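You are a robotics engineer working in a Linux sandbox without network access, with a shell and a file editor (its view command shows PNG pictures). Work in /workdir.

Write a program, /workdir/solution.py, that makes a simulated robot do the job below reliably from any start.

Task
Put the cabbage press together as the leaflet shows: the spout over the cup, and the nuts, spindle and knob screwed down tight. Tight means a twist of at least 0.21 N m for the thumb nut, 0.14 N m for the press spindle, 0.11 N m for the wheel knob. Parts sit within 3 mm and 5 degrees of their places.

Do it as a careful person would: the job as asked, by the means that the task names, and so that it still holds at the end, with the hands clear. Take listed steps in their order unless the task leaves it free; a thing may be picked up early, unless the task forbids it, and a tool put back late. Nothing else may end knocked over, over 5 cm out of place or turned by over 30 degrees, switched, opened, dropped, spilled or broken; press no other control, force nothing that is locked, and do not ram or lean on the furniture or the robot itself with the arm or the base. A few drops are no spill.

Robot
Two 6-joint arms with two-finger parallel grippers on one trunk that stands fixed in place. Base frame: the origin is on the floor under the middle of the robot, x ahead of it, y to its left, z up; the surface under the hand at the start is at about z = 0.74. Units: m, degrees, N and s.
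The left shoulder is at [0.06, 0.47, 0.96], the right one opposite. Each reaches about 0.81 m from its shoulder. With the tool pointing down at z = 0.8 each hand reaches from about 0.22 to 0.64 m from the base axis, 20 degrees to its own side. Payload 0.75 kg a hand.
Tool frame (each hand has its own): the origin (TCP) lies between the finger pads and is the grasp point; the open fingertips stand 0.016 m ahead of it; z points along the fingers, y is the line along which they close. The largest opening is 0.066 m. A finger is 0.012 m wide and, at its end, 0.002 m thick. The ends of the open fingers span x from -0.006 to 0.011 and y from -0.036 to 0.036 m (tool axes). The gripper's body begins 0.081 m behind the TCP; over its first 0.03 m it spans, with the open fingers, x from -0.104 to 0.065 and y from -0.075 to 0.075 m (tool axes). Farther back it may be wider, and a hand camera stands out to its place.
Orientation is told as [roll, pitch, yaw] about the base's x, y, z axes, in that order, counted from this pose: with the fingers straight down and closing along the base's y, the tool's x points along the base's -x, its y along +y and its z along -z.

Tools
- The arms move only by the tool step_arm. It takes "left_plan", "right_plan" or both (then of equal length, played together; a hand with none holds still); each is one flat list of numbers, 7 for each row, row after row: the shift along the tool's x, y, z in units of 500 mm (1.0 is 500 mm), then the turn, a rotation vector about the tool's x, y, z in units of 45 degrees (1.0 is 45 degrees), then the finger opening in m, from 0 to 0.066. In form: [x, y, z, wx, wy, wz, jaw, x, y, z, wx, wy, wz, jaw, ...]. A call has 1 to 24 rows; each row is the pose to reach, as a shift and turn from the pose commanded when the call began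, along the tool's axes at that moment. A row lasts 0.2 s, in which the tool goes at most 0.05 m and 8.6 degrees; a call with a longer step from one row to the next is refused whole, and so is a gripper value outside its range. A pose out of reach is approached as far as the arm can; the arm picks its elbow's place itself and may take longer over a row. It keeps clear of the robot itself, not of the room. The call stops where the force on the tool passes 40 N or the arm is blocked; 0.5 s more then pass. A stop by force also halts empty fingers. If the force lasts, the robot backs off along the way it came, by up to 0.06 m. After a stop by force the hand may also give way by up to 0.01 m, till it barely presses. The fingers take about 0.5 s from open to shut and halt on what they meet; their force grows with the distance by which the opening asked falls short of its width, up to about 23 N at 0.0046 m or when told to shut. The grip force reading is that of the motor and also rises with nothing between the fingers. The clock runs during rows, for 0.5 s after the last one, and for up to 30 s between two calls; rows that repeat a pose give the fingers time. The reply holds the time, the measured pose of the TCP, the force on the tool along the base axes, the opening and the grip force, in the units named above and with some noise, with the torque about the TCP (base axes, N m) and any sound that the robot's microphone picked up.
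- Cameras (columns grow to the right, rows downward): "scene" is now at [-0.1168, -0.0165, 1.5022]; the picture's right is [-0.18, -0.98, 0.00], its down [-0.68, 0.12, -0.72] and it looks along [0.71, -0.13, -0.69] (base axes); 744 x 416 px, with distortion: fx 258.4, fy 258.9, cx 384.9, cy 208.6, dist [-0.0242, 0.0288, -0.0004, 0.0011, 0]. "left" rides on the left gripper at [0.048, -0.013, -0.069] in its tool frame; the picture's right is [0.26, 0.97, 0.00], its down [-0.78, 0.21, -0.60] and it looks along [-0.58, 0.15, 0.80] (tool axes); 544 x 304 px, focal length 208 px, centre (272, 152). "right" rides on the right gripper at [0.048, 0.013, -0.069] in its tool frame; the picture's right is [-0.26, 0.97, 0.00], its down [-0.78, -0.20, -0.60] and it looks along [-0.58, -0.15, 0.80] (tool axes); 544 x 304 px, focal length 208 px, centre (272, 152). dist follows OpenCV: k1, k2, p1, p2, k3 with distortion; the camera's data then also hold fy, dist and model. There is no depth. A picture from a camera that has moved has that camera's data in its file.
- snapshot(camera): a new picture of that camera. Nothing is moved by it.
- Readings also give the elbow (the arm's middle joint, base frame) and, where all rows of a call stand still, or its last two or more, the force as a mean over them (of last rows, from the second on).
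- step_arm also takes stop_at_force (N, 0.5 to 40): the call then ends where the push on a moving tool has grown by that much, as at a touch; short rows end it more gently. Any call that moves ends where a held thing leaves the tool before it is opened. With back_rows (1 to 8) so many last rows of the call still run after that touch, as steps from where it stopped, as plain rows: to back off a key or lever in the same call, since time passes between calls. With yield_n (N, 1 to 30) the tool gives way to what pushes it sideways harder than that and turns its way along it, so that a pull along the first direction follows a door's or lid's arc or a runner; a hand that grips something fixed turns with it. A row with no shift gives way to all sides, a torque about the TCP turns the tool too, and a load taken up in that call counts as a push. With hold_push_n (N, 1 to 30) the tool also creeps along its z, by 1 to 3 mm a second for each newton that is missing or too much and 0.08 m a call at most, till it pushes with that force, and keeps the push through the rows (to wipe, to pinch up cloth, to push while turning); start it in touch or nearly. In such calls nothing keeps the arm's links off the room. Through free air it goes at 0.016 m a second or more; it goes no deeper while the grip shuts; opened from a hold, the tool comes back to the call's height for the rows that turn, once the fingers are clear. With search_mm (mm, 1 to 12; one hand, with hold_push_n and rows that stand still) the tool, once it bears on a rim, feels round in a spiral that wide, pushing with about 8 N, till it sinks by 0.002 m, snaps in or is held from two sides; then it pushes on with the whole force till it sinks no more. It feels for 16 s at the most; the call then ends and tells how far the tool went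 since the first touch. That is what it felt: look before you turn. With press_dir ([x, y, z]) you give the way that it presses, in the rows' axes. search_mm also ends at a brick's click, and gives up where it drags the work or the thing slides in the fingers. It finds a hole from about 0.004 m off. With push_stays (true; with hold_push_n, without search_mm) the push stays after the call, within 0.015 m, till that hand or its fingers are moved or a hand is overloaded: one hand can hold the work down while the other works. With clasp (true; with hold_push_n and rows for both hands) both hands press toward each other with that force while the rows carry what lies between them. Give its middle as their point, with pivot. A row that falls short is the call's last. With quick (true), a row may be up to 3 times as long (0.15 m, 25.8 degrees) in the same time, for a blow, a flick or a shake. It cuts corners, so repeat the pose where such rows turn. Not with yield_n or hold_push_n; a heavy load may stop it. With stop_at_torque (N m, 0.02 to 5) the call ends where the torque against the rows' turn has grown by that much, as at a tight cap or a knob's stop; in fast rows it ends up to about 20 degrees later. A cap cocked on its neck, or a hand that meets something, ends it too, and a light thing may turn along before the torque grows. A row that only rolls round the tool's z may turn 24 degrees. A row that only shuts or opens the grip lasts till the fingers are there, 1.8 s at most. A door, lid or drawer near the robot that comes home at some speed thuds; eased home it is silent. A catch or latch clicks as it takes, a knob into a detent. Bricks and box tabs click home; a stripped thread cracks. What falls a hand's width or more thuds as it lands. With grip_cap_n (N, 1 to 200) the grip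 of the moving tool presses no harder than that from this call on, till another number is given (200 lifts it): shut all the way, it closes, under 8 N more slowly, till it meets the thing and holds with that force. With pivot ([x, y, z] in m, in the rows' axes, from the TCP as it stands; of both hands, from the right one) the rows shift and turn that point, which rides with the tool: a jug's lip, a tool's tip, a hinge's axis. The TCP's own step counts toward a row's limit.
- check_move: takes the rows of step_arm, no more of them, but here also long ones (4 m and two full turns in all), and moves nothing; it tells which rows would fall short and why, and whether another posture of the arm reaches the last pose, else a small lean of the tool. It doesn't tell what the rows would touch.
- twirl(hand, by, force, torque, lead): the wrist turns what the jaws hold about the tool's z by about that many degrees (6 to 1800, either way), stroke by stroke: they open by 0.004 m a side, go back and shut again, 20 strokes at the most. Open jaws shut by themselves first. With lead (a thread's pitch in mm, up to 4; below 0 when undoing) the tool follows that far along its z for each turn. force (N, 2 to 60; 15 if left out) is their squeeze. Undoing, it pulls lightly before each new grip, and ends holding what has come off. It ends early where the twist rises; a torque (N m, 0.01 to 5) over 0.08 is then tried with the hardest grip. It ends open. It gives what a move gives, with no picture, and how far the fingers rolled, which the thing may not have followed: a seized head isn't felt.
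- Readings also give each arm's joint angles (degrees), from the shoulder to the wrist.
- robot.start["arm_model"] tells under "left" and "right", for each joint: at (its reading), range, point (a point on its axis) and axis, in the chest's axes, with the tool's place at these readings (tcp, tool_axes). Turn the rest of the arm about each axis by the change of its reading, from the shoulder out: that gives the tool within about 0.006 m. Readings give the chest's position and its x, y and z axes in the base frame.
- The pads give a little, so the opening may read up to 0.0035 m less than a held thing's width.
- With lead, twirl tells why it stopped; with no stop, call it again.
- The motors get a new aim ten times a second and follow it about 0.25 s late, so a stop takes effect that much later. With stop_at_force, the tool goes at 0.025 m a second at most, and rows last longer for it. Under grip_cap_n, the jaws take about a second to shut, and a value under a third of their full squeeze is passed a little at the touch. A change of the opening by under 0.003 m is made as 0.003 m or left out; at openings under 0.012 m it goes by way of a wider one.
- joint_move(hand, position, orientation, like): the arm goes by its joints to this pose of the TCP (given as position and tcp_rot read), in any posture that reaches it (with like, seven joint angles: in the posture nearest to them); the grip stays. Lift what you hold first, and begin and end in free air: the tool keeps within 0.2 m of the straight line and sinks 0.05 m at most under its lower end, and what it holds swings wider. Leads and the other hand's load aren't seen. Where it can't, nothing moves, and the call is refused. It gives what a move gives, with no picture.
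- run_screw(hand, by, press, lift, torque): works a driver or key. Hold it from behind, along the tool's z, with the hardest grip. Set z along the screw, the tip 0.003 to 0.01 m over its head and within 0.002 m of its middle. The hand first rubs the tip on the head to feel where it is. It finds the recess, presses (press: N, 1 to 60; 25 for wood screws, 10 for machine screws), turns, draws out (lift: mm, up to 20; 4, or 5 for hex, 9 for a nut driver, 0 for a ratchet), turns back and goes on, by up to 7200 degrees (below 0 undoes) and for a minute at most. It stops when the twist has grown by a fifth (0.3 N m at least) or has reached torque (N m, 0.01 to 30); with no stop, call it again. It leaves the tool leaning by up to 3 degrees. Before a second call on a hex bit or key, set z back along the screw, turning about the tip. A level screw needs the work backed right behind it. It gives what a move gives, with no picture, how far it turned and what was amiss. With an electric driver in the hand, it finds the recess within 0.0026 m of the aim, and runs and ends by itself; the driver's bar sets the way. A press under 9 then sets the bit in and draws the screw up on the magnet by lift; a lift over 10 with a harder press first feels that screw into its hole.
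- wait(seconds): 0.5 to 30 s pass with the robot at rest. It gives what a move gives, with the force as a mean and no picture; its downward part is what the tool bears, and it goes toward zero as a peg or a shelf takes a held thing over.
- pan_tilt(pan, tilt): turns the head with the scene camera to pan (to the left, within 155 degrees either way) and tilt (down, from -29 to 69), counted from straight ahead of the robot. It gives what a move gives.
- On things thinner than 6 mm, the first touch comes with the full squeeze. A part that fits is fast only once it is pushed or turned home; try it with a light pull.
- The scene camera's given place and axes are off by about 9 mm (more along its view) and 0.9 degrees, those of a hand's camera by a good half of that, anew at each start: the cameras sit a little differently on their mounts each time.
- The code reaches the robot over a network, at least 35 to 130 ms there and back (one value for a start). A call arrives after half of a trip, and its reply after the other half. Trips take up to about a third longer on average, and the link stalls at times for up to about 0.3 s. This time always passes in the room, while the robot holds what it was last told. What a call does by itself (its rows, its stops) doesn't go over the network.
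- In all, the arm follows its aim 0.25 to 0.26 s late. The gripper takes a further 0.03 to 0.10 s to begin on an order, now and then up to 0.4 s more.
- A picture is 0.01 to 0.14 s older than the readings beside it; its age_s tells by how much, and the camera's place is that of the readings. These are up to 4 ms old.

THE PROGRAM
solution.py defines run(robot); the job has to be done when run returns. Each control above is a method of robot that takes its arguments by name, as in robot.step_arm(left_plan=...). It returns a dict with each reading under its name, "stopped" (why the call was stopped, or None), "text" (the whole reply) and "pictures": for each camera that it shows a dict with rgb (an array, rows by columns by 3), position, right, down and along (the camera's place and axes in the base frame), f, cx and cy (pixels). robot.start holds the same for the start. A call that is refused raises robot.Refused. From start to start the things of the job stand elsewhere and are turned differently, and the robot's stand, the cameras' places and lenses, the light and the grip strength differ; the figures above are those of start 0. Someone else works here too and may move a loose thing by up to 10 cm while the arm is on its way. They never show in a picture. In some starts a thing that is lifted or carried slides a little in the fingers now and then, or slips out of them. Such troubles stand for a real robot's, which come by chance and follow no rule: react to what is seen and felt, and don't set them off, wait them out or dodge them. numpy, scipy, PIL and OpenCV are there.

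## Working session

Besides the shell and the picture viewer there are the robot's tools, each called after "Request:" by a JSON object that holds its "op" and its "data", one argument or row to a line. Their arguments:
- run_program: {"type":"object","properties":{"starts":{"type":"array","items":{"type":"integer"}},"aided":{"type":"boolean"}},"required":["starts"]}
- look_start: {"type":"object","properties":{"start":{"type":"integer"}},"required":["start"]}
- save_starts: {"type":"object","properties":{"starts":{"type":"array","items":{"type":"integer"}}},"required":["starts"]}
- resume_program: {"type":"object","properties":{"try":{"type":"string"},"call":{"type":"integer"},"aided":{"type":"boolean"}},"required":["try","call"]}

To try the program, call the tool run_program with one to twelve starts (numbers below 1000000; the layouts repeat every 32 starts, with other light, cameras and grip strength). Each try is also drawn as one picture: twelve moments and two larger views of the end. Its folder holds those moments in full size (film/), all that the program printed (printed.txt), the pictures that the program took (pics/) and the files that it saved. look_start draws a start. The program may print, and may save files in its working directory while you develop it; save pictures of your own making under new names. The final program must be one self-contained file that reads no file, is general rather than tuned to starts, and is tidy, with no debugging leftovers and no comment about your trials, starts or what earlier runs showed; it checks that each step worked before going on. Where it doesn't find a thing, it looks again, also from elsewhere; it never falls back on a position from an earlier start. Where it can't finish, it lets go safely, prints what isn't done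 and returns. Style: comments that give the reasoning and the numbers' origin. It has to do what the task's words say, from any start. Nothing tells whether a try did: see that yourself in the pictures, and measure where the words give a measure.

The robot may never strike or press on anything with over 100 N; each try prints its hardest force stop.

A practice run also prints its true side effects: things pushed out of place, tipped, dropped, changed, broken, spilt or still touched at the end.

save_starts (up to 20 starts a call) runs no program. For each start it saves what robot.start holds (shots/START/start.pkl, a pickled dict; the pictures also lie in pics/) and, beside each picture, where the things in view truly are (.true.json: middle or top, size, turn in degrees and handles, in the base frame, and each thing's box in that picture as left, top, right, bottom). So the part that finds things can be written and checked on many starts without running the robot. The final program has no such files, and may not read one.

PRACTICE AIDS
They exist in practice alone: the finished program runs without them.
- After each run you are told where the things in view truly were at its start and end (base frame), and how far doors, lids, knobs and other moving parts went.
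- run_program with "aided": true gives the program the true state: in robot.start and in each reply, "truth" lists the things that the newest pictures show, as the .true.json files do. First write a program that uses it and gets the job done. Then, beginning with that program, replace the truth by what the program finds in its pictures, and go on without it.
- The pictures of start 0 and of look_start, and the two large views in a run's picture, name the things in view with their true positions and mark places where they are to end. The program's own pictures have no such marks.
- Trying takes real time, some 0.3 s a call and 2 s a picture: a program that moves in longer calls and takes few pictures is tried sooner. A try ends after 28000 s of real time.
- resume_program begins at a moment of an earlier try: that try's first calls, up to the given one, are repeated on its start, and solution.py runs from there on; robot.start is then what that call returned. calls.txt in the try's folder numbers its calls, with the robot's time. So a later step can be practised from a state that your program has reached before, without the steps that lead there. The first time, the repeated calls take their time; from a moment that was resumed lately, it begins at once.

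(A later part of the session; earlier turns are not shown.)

View /workdir/v/a.png

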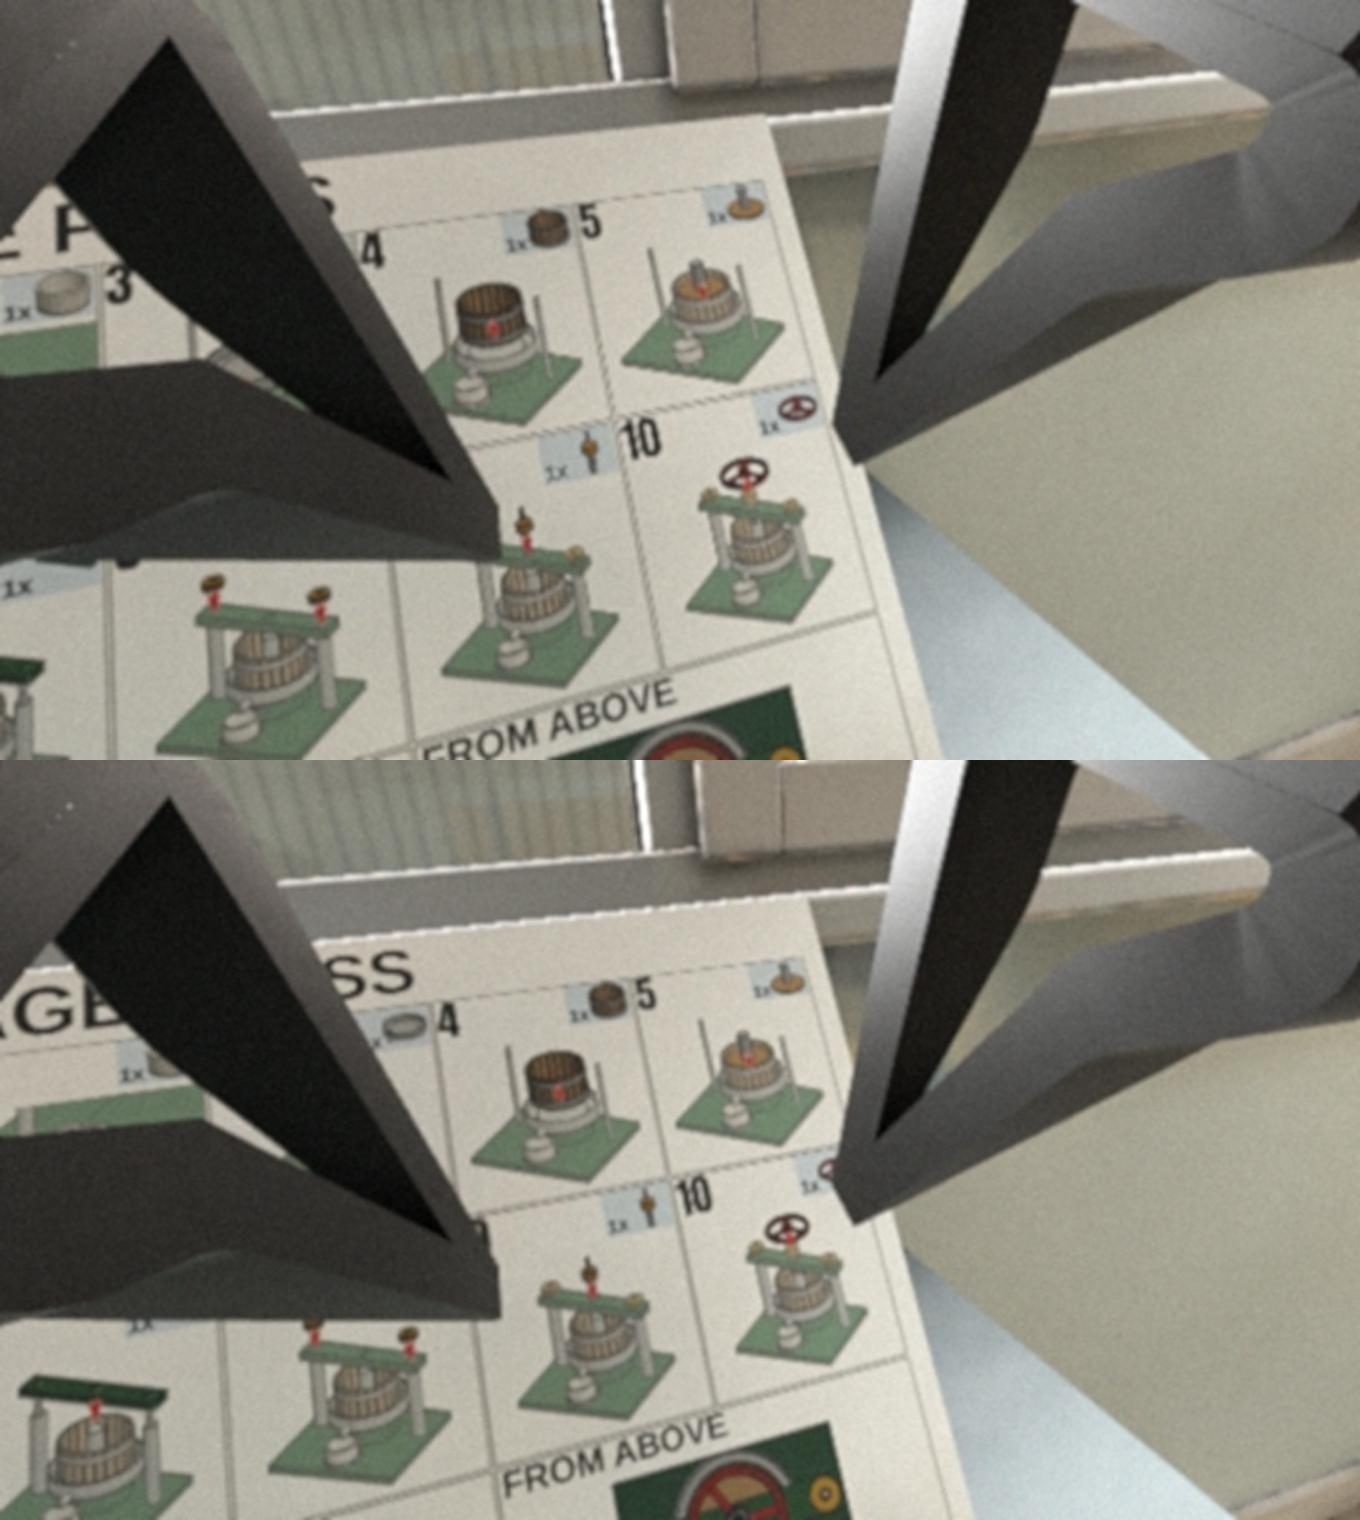

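```bash
cd /workdir; cat > kin0.py <<'E'
import pickle,numpy as np
from scipy.spatial.transform import Rotation as Ro
np.set_printoptions(precision=4,suppress=True)
for s in (0,1,2):
  d=pickle.load(open(f'shots/{s}/start.pkl','rb'))
  for h in ('left','right'):
    m=d['arm_model'][h]
    P=np.array(m['point']);A=np.array(m['axis']);q=np.array(m['at'])
    # bring to zero
    pts=np.vstack([P,m['tcp']]); axs=np.vstack([A,m['tool_axes']])
    for i in range(7):
        if i==2: continue
        a=axs[i]/np.linalg.norm(axs[i]); R=Ro.from_rotvec(-np.radians(q[i])*a).as_matrix(); p=pts[i].copy()
        pts[i+1:]=(pts[i+1:]-p)@R.T+p; axs[i+1:]=axs[i+1:]@R.T
    if s==0: print(h);print(pts);print(axs)
    else: print(pts[-1])
E
python3 kin0.py; grep -n "right_joint" runs/004_start4/printed.txt
```

```text
left
[[ 0.06    0.47   -0.0481]
 [ 0.06    0.47    0.    ]
 [ 0.06    0.47    0.    ]
 [ 0.1196  0.47    0.2999]
 [ 0.1195  0.47    0.4999]
 [ 0.1196  0.47    0.6   ]
 [ 0.1196  0.47    0.7047]
 [ 0.1195  0.47    0.7997]]
[[ 0.      0.     -1.    ]
 [-0.0001  1.      0.    ]
 [ 0.      0.      0.    ]
 [-0.0001  1.      0.    ]
 [-0.0001 -0.     -1.    ]
 [ 0.      1.     -0.    ]
 [-0.0001 -0.0001 -1.    ]
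 [ 1.     -0.0008  0.0006]
 [ 0.0009  1.     -0.0001]
 [-0.0007  0.0001  1.    ]]
right
[[ 0.06   -0.47   -0.048 ]
 [ 0.06   -0.47   -0.    ]
 [ 0.06   -0.47   -0.    ]
 [ 0.1195 -0.4701  0.3   ]
 [ 0.1195 -0.47    0.5001]
 [ 0.1195 -0.47    0.6   ]
 [ 0.1195 -0.47    0.7047]
 [ 0.1194 -0.4699  0.7997]]
[[ 0.      0.      1.    ]
 [ 0.0001  1.      0.    ]
 [ 0.      0.      0.    ]
 [ 0.0001  1.      0.    ]
 [ 0.     -0.      1.    ]
 [ 0.0001  1.      0.    ]
 [ 0.      0.0001  1.    ]
 [ 1.      0.0007  0.0008]
 [-0.0007  1.     -0.0001]
 [-0.0008  0.0001  1.    ]]
[0.1196 0.47   0.7998]
[ 0.1195 -0.47    0.7998]
[0.1195 0.47   0.7997]
[ 0.1195 -0.47    0.7998]
18:right_joint angles: [33.6, -0.1, 0.0, 93.3, 0.2, 88.0, 33.4]
24:dict_keys(['stopped', 'text', 'time_s', 'left_position', 'left_tcp_rot', 'left_ft_force', 'left_moment', 'left_gripper_width', 'left_gripper_force', 'left_joint angles', 'left_elbow', 'right_position', 'right_tcp_rot', 'right_ft_force', 'right_moment', 'right_gripper_width', 'right_gripper_force', 'right_joint angles', 'right_elbow', "left joints allow a turn about the tool's z of", 'chest position', 'chest axes', 'head pan, tilt', 'truth', 'pictures'])
42:right_joint angles: [4.4, -22.0, 0.0, 114.2, 0.3, 87.7, 4.3]
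```

Request:
{"op": "save_starts", "data": {
  "starts": [32,33,36,49,56,1000]
}}

```text
shots/32: start.pkl, pics/000_scene.true.json, pics/000_right.true.json, pics/000_left.true.json
shots/33: start.pkl, pics/000_scene.true.json, pics/000_right.true.json, pics/000_left.true.json
shots/36: start.pkl, pics/000_scene.true.json, pics/000_right.true.json, pics/000_left.true.json
shots/49: start.pkl, pics/000_scene.true.json, pics/000_right.true.json, pics/000_left.true.json
shots/56: start.pkl, pics/000_scene.true.json, pics/000_right.true.json, pics/000_left.true.json
shots/1000: start.pkl, pics/000_scene.true.json, pics/000_right.true.json, pics/000_left.true.json
```

```bash
cd /workdir; python3 - <<'E'
import json,pickle
for s in (0,32,1,33,4,36,17,49,24,56,8,1000):
    th={}
    for c in ['scene','left','right']:
        for t in json.load(open(f'shots/{s}/pics/000_{c}.true.json'))['things']: th[t['name']]=t
    d=pickle.load(open(f'shots/{s}/start.pkl','rb'))
    print(s,[(n,th[n]['centre'],th[n]['yaw'],th[n]['tilt']) for n in ('press spindle','press base','juice cup') if n in th], d['left_position'],d['head pan, tilt'],d['pictures']['scene']['f'],d['pictures']['left']['f'],d['pictures']['right']['f'])
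E
python3 - <<'E'
import cv2,numpy as np
ims=[cv2.imread(f'/workdir/shots/{s}/pics/000_scene.png') for s in (2,3,5,6,9,17,32,33)]
cv2.imwrite('/workdir/v/a.png',np.vstack([np.hstack(ims[i:i+2]) for i in range(0,8,2)]))
E
```

```text
0 [('press spindle', [0.635, -0.054, 0.756], -15.0, 99), ('press base', [0.519, 0.01, 0.823], -90.0, 0), ('juice cup', [0.361, -0.075, 0.753], -97.0, 0)] [0.3468, 0.0604, 0.9569] [-10.3, 43.6] 258.4 207.5 207.5
32 [('press spindle', [0.635, -0.055, 0.756], -15.0, 99), ('press base', [0.519, 0.01, 0.823], -90.0, 0), ('juice cup', [0.361, -0.075, 0.753], -97.0, 0)] [0.348, 0.0546, 0.957] [12.9, 46.8] 311.5 207.5 207.5
1 [('press spindle', [0.623, -0.173, 0.753], 24.0, 80), ('press base', [0.469, 0.01, 0.823], -90.0, 0), ('juice cup', [0.327, 0.082, 0.753], 43.0, 0)] [0.2783, 0.0796, 1.0593] [12.6, 60.1] 306.1 207.5 207.5
33 [('press spindle', [0.623, -0.172, 0.753], 25.0, 80), ('press base', [0.469, 0.01, 0.823], -90.0, 0), ('juice cup', [0.327, 0.082, 0.753], 43.0, 0)] [0.2829, 0.0592, 1.0592] [-8.1, 44.6] 249.8 207.5 207.5
4 [('press spindle', [0.338, -0.222, 0.759], 123.0, 90), ('press base', [0.469, 0.06, 0.823], -90.0, 0), ('juice cup', [0.296, 0.054, 0.753], -116.0, 0)] [0.3445, 0.0754, 0.9861] [17.2, 54.1] 344.2 207.5 207.5
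36 [('press spindle', [0.338, -0.222, 0.759], 123.0, 90), ('press base', [0.469, 0.06, 0.823], -90.0, 0), ('juice cup', [0.296, 0.054, 0.753], -116.0, 0)] [0.2827, 0.0615, 1.0737] [14.1, 58.0] 268.9 207.5 207.5
17 [('press spindle', [0.755, -0.297, 0.753], -55.0, 80), ('press base', [0.569, 0.01, 0.823], -90.0, 0), ('juice cup', [0.439, 0.105, 0.753], -97.0, 0)] [0.3286, 0.1316, 1.0332] [-8.6, 58.1] 274.7 207.5 207.5
49 [('press spindle', [0.755, -0.298, 0.753], -55.0, 80), ('press base', [0.569, 0.01, 0.823], -90.0, 0), ('juice cup', [0.439, 0.105, 0.753], -97.0, 0)] [0.3442, 0.0782, 0.9956] [-6.0, 46.7] 257.1 207.5 207.5
24 [('press spindle', [0.311, -0.222, 0.781], 6.0, 0), ('press base', [0.469, 0.06, 0.823], -90.0, 0), ('juice cup', [0.392, -0.142, 0.753], -36.0, 0)] [0.3388, 0.0996, 1.0222] [9.8, 58.9] 352.4 207.5 207.5
56 [('press spindle', [0.311, -0.222, 0.781], 6.0, 0), ('press base', [0.469, 0.06, 0.823], -90.0, 0), ('juice cup', [0.392, -0.142, 0.753], -36.0, 0)] [0.343, 0.0817, 0.9792] [3.6, 55.7] 319.0 207.5 207.5
8 [('press spindle', [0.595, -0.023, 0.754], 112.0, 80), ('press base', [0.519, 0.11, 0.823], -90.0, 0), ('juice cup', [0.387, 0.176, 0.753], -89.0, 0)] [0.3705, 0.1929, 0.989] [0.9, 54.5] 270.0 207.5 207.5
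1000 [('press spindle', [0.595, -0.023, 0.754], 112.0, 80), ('press base', [0.519, 0.11, 0.823], -90.0, 0), ('juice cup', [0.387, 0.176, 0.753], -89.0, 0)] [0.3555, 0.2204, 1.0305] [-4.6, 59.9] 252.8 207.5 207.5
```

View /workdir/v/a.png

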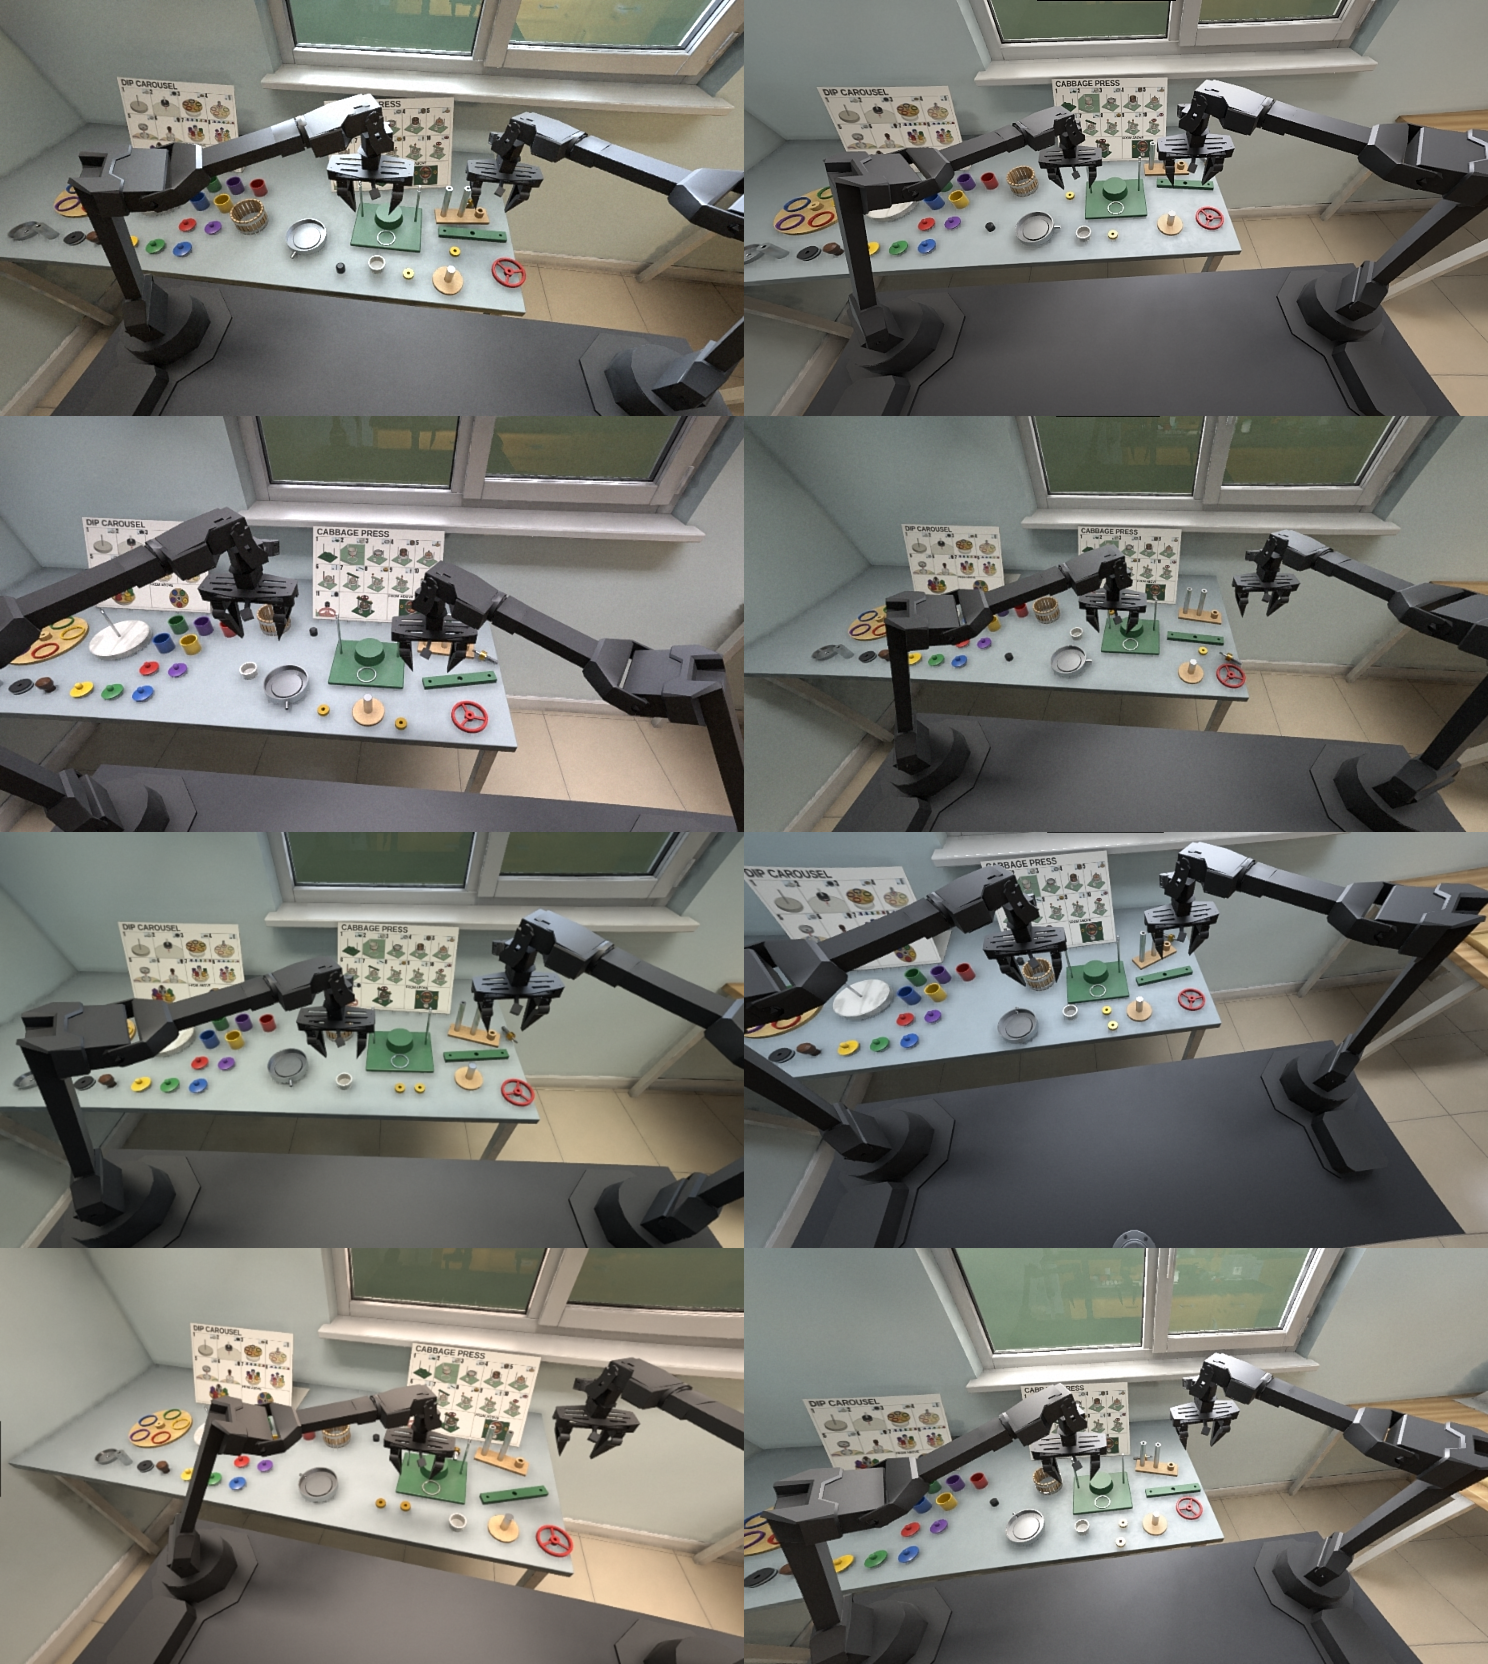

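```bash
mkdir -p /workdir/dev; cd /workdir; cat > dev/xl.py <<'E'
"""exploration helpers"""
import numpy as np, time, os, pickle
from scipy.spatial.transform import Rotation as Ro
np.set_printoptions(precision=4,suppress=True,linewidth=160)
R0=np.diag([-1.,1,-1])
def rot(rpy): return Ro.from_euler('xyz',rpy,degrees=True).as_matrix()@R0
def rpy(R): return Ro.from_matrix(R@R0).as_euler('xyz',degrees=True)
def Rz(a): return Ro.from_euler('z',a,degrees=True).as_matrix()
def Ry(a): return Ro.from_euler('y',a,degrees=True).as_matrix()
def ori(az,tilt,roll=0): return Rz(az)@Ry(-tilt)@R0@Rz(roll)
SH={'left':np.array([.06,.47,.96]),'right':np.array([.06,-.47,.96])}
CAM={'left':np.array([.048,-.013,-.069]),'right':np.array([.048,.013,-.069])}
def az(h,p): return np.degrees(np.arctan2(p[1]-SH[h][1],p[0]-SH[h][0]))
def slack(h,p,R): return 0.6058-np.linalg.norm(p-0.1997*R[:,2]-SH[h])
class B:
    def __init__(s,robot):
        s.r=robot; s.last=robot.start; s.log=[]; s.n=0
        s.cmd={h:s.pose(h) for h in SH}; s.jaw={h:0.066 for h in SH}
    def pose(s,h): return np.array(s.last[h+'_position']),rot(s.last[h+'_tcp_rot'])
    def note(s,what,r):
        if 'left_position' in r: s.last=r
        s.log.append((what,{k:v for k,v in r.items() if k!='text'},dict(s.cmd))); return r
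    def move(s,h,p,R,jaw=None,step=0.04,hold=0,**k):
        if jaw is not None: s.jaw[h]=jaw
        p0,Ra=s.cmd[h]; p=np.array(p,float)
        d=Ra.T@(p-p0); w=Ro.from_matrix(Ra.T@R).as_rotvec(degrees=True)
        n=int(max(1,np.ceil(np.linalg.norm(d)/step),np.ceil(np.linalg.norm(w)/8)))
        rows=[]
        for i in list(range(1,n+1))+[n]*hold: rows+=list(d*i/n/0.5)+list(w*i/n/45)+[s.jaw[h]]
        r=s.r.step_arm(**{h+'_plan':[float(x) for x in rows]},**k)
        s.cmd[h]=(p,R); s.note(('move',h),r)
        q,Q=s.pose(h)
        print('move',h,p,'slack %.3f'%slack(h,p,R),'err mm',(q-p)*1000,'deg',Ro.from_matrix(Q@R.T).as_rotvec(degrees=True).round(1),'F',r[h+'_ft_force'],'w',r[h+'_gripper_width'],r[h+'_gripper_force'],r['stopped'])
        if r['stopped']: s.cmd[h]=(q,Q)
        return r
    def snap(s,c,tag=''):
        r=s.r.snapshot(camera=c); s.note(('snap',c,tag),r); return r['pictures'][c]
    def lookpose(s,h,t,dist,a,tilt,off=17):
        R=ori(a,tilt); d=R@np.array([-np.sin(np.radians(off)),-CAM[h][1]*5,np.cos(np.radians(off))])
        return np.array(t)-dist*d-R@CAM[h],R
    def look(s,h,t,dist,a,tilt,tag='',off=17):
        p,R=s.lookpose(h,t,dist,a,tilt,off)
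        if slack(h,p,R)<0.003: print('skip',tag,slack(h,p,R)); return
        s.move(h,p,R,hold=1); return s.snap(h,tag)
    def save(s): pickle.dump(s.log,open('log.pkl','wb'))
def find(r,n): return [t for t in r['truth'] if t['name']==n]
E
cat > solution.py <<'E'
import sys; sys.path.insert(0,'/workdir/dev')
from xl import *
def run(robot):
    b=B(robot); T=robot.start
    def c(n,i=0): return np.array(find(T,n)[i]['centre'])
    b.move('left',[0.3,0.4,1.05],ori(0,0)); b.move('right',[0.3,-0.4,1.05],ori(0,0))
    b.note('pt',robot.pan_tilt(pan=0,tilt=50)); b.snap('scene')
    for y,z in ((0.27,0.95),(0.15,0.95),(0.27,0.87),(0.15,0.87),(0.27,0.8),(0.17,0.8),(0.08,0.8)):
        b.look('left',[0.68-(0.95-z)*0.3,y,z],0.17,-15,40,'leaflet')
    b.move('left',[0.4,0.35,1.0],ori(0,0))
    for n in ('slatted press basket','wheel knob','juice pan','juice cup'):
        t=c(n); d=0.15 if n in('wheel knob','juice cup') else 0.19
        b.look('left',t,d,az('left',t),-10,n)
        b.look('left',t,d+0.01,az('left',t),35,n)
        b.move('left',b.cmd['left'][0]+[0,0,0.1],b.cmd['left'][1])
    t=c('press base')
    b.look('left',t+[0,0,-0.06],0.3,-45,0,'base')
    b.look('left',t+[0,0,-0.03],0.28,-45,30,'base')
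    b.look('left',t+[0.02,0.08,0.07],0.14,-45,30,'rod')
    b.move('left',[0.3,0.4,1.05],ori(0,0))
    for n,i in (('hand wheel',0),('press plunger',0),('thumb nut',1),('cross beam',0),('column sleeve',1),('press spindle',0)):
        t=c(n,i) 
        if n=='thumb nut': t=min([c(n,0),c(n,1)],key=lambda x:x[0])
        d={'thumb nut':0.13,'column sleeve':0.25,'cross beam':0.2,'press spindle':0.18}.get(n,0.17)
        b.look('right',t,d,az('right',t) if n!='press spindle' else 0,-10 if t[0]<0.4 else 5,n)
        b.look('right',t,d+0.01,az('right',t) if n!='press spindle' else 0,30,n)
        b.move('right',b.cmd['right'][0]*[1,1,0]+[-0.02,0,0.97],b.cmd['right'][1])
    b.save()
E
```

```text
(no output)
```

Request:
{"op": "run_program", "data": {
  "starts": [7],
  "aided": true
}}

```text
start 7: the program ran to its end; ended at 86 s after 76 calls; force stops 0; side effects: none; picture: runs/006_start7/film.png
truly, at the start (base frame, m): juice cup middle [0.356, 0.288, 0.753], turned 63.0 degrees; juice pan middle [0.335, 0.474, 0.755], turned -17.0 degrees; slatted press basket middle [0.497, 0.325, 0.771], turned 174.0 degrees; press plunger middle [0.276, -0.071, 0.772], turned -90.0 degrees; column sleeve middle [0.506, -0.073, 0.812], turned -83.0 degrees; column sleeve middle [0.513, -0.128, 0.812], turned -83.0 degrees; cross beam middle [0.367, -0.142, 0.748], turned -93.0 degrees; hand wheel middle [0.269, -0.186, 0.747], turned -107.0 degrees; thumb nut middle [0.559, 0.132, 0.747], turned 41.0 degrees; thumb nut middle [0.244, 0.024, 0.747], turned -93.0 degrees; press spindle middle [0.593, -0.195, 0.753], turned 23.0 degrees; wheel knob middle [0.266, 0.339, 0.751], turned 47.0 degrees; press base middle [0.419, 0.11, 0.823], turned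 -90.0 degrees; peg board middle [0.514, -0.133, 0.758], turned -83.0 degrees; press leaflet middle [0.706, 0.134, 0.873], turned -91.0 degrees; red dip pot middle [0.52, 0.57, 0.762], turned -90.0 degrees
truly, at the end (base frame, m): juice cup middle [0.356, 0.288, 0.753], turned 63.0 degrees; juice pan middle [0.335, 0.474, 0.755], turned -17.0 degrees; slatted press basket middle [0.497, 0.325, 0.771], turned 174.0 degrees; press plunger middle [0.276, -0.071, 0.772], turned -90.0 degrees; column sleeve middle [0.509, -0.072, 0.812], turned -83.0 degrees; column sleeve middle [0.515, -0.127, 0.812], turned -85.0 degrees; cross beam middle [0.367, -0.142, 0.748], turned -93.0 degrees; hand wheel middle [0.269, -0.186, 0.747], turned -107.0 degrees; thumb nut middle [0.559, 0.132, 0.747], turned 41.0 degrees; thumb nut middle [0.244, 0.024, 0.747], turned -93.0 degrees; press spindle middle [0.593, -0.195, 0.753], turned 23.0 degrees; wheel knob middle [0.266, 0.339, 0.751], turned 47.0 degrees; peg board middle [0.516, -0.132, 0.758], turned -83.0 degrees; press base middle [0.419, 0.11, 0.823], turned -90.0 degrees; red dip pot middle [0.52, 0.57, 0.762], turned -90.0 degrees; press leaflet middle [0.706, 0.134, 0.873], turned -91.0 degrees
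0.1754  0.8394] slack 0.197 err mm [ 0.2928 -0.7801  1.554 ] deg [ 0.1 -0.2 -0.4] F [-5.3, -7.2, 1.1] w 0.0659 0.0 None
move right [ 0.2371 -0.2315  0.834 ] slack 0.403 err mm [0.4928 3.6309 0.796 ] deg [ 0.1 -0.2  0.3] F [4.9, 5.9, -4.5] w 0.0659 0.2 None
move right [ 0.2171 -0.2315  0.97  ] slack 0.345 err mm [ 0.4928 -3.1691 -4.8   ] deg [-0.2 -0.3 -0.8] F [-0.2, -1.4, -5.0] w 0.0659 0.0 None
move right [ 0.2847 -0.0591  0.8644] slack 0.093 err mm [ 1.9482 -2.2857  1.854 ] deg [ 0.1 -0.5 -0.8] F [-4.5, -11.1, 0.0] w 0.0659 0.2 None
move right [ 0.2507 -0.1205  0.859 ] slack 0.299 err mm [ 2.8141  0.2915 -0.704 ] deg [-0.   0.1 -0.5] F [3.8, 6.9, -2.7] w 0.0659 0.1 None
move right [ 0.2307 -0.1205  0.97  ] slack 0.264 err mm [ 0.2141 -4.4085 -7.6   ] deg [-0.8  0.   0. ] F [1.4, -0.7, -4.4] w 0.0659 0.1 None
move right [0.2551 0.0406 0.7997] slack 0.023 err mm [ 5.4487 -2.1349  2.3558] deg [-0.2 -0.5 -0.8] F [-6.5, -17.4, 1.6] w 0.0659 0.0 None
move right [ 0.2385 -0.002   0.8067] slack 0.204 err mm [9.2322 1.5262 1.076 ] deg [ 0.6 -0.4 -1.1] F [4.6, 9.9, -2.6] w 0.0658 0.0 None
move right [ 0.2185 -0.002   0.97  ] slack 0.171 err mm [  1.6322  -3.7738 -10.8   ] deg [-1.1 -0.3  0.1] F [1.5, -1.3, -5.1] w 0.0659 0.1 None
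move right [ 0.3745 -0.134   0.8702] slack 0.100 err mm [-1.5589 -1.1691  1.8776] deg [ 0.4  0.2 -0.3] F [-8.5, -9.0, -0.3] w 0.0659 0.1 None
move right [ 0.3136 -0.1981  0.8555] slack 0.325 err mm [ 2.8444  1.149  -0.1639] deg [ 0.   0.2 -0.3] F [7.0, 4.1, -2.2] w 0.0659 0.1 None
move right [ 0.2936 -0.1981  0.97  ] slack 0.289 err mm [-1.2556 -3.851  -6.1   ] deg [-0.3  0.3  0. ] F [1.6, -1.1, -4.8] w 0.0659 0.1 None
move right [ 0.4793 -0.1494  0.9792] slack 0.051 err mm [-2.1612 -0.4006 -0.042 ] deg [0.5 0.1 0.3] F [-12.0, -8.8, -3.2] w 0.0659 0.0 None
move right [ 0.4196 -0.1936  0.9536] slack 0.215 err mm [ 1.3985 -0.8738 -2.8638] deg [0.1 0.4 0. ] F [8.4, 4.1, -0.5] w 0.0659 0.0 None
move right [ 0.3996 -0.1936  0.97  ] slack 0.221 err mm [ 2.5985  0.5262 -2.    ] deg [0.3 0.1 0.2] F [6.8, 4.6, -0.4] w 0.0659 0.0 None
move right [ 0.5794 -0.1963  0.8553] slack 0.026 err mm [-1.0019  3.     -0.9391] deg [0.5 0.4 0.3] F [-16.7, -8.7, -0.4] w 0.0659 0.1 None
move right [ 0.5301 -0.1957  0.8468] slack 0.141 err mm [ 7.588  -1.85    3.3761] deg [ 0.8 -0.2 -1. ] F [9.7, 5.1, 2.9] w 0.0659 0.0 None
move right [ 0.5101 -0.1957  0.97  ] slack 0.125 err mm [ -0.812  -3.35  -12.9  ] deg [-0.5  1.3 -0.7] F [-0.5, -0.9, -5.6] w 0.0659 0.1 None
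```

```bash
cd /workdir; cat > dev/mont.py <<'E'
import sys,pickle,cv2,numpy as np
def snaps(run):
    L=pickle.load(open(f'/workdir/runs/{run}/log.pkl','rb'))
    return [(w,r['pictures'][w[1]],r) for w,r,c in L if w[0]=='snap']
def mont(ims,cols,out='/workdir/v/a.png'):
    h=max(i.shape[0] for i in ims); w=max(i.shape[1] for i in ims)
    rows=(len(ims)+cols-1)//cols
    M=np.zeros((rows*h,cols*w,3),np.uint8)
    for k,i in enumerate(ims): M[k//cols*h:k//cols*h+i.shape[0],k%cols*w:k%cols*w+i.shape[1]]=i
    cv2.imwrite(out,M[...,::-1])
def up(i,s): return cv2.resize(np.ascontiguousarray(i),None,fx=s,fy=s,interpolation=cv2.INTER_CUBIC)
E
python3 - <<'E'
import sys; sys.path.insert(0,'dev')
from mont import *
S=snaps('006_start7')
for i,(w,p,r) in enumerate(S): print(i,w)
mont([up(p['rgb'][::-1,::-1][130:,60:460],2) for w,p,r in S[1:8]],2)
E
```

```text
0 ('snap', 'scene', '')
1 ('snap', 'left', 'leaflet')
2 ('snap', 'left', 'leaflet')
3 ('snap', 'left', 'leaflet')
4 ('snap', 'left', 'leaflet')
5 ('snap', 'left', 'leaflet')
6 ('snap', 'left', 'leaflet')
7 ('snap', 'left', 'leaflet')
8 ('snap', 'left', 'slatted press basket')
9 ('snap', 'left', 'slatted press basket')
10 ('snap', 'left', 'wheel knob')
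11 ('snap', 'left', 'wheel knob')
12 ('snap', 'left', 'juice pan')
13 ('snap', 'left', 'juice pan')
14 ('snap', 'left', 'juice cup')
15 ('snap', 'left', 'juice cup')
16 ('snap', 'left', 'base')
17 ('snap', 'left', 'base')
18 ('snap', 'left', 'rod')
19 ('snap', 'right', 'hand wheel')
20 ('snap', 'right', 'hand wheel')
21 ('snap', 'right', 'press plunger')
22 ('snap', 'right', 'press plunger')
23 ('snap', 'right', 'thumb nut')
24 ('snap', 'right', 'thumb nut')
25 ('snap', 'right', 'cross beam')
26 ('snap', 'right', 'cross beam')
27 ('snap', 'right', 'column sleeve')
28 ('snap', 'right', 'column sleeve')
29 ('snap', 'right', 'press spindle')
30 ('snap', 'right', 'press spindle')
```

View /workdir/v/a.png

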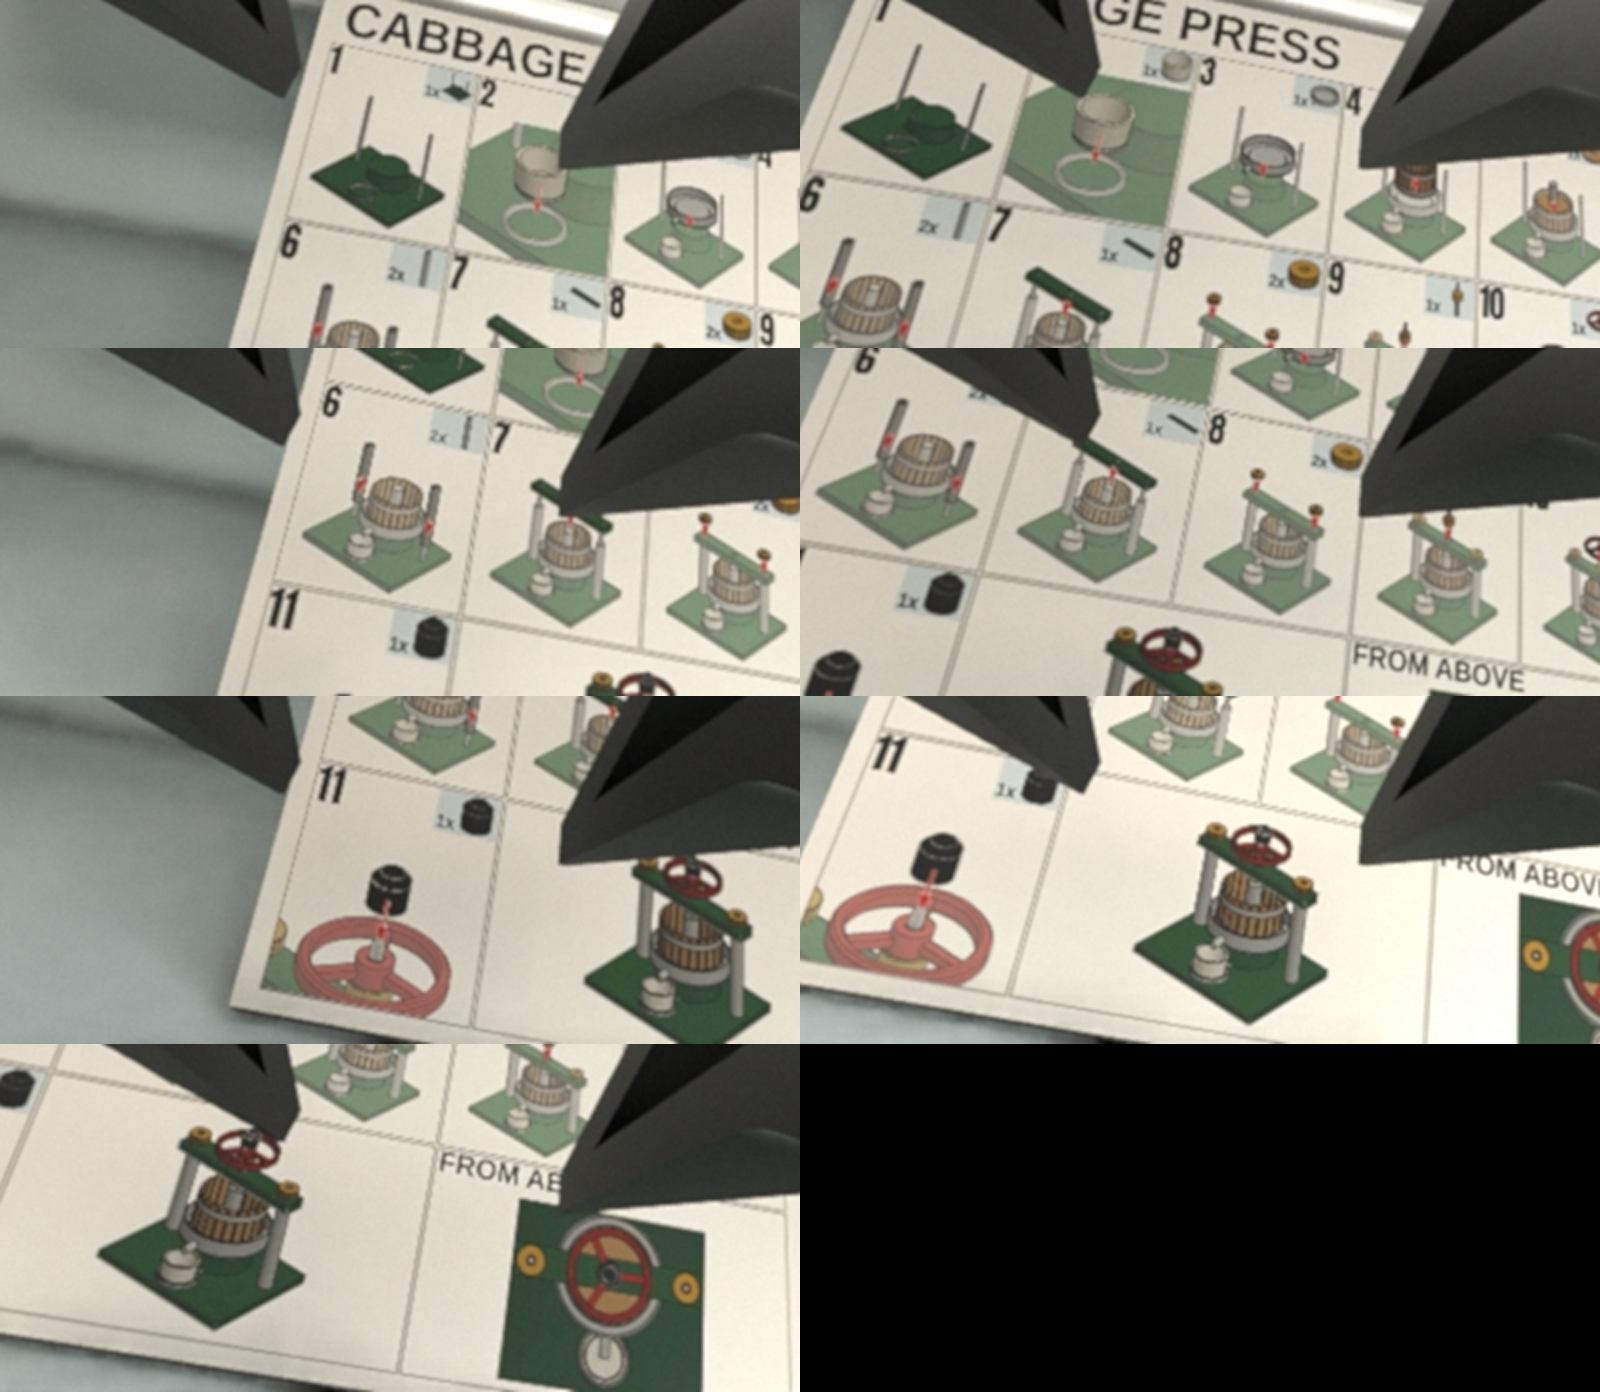

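```bash
cd /workdir; python3 - <<'E'
import sys; sys.path.insert(0,'dev')
from mont import *
S=snaps('006_start7')
mont([up(p['rgb'][::-1,::-1][130:,150:400],3) for w,p,r in S[8:16]],2)
mont([up(p['rgb'][::-1,::-1][130:,150:400],3) for w,p,r in S[19:25]+S[29:31]],2,'v/b.png')
mont([up(p['rgb'][::-1,::-1][60:,100:440],2.2) for w,p,r in S[16:19]+S[25:29]],2,'v/c.png')
E
```

```text
(no output)
```

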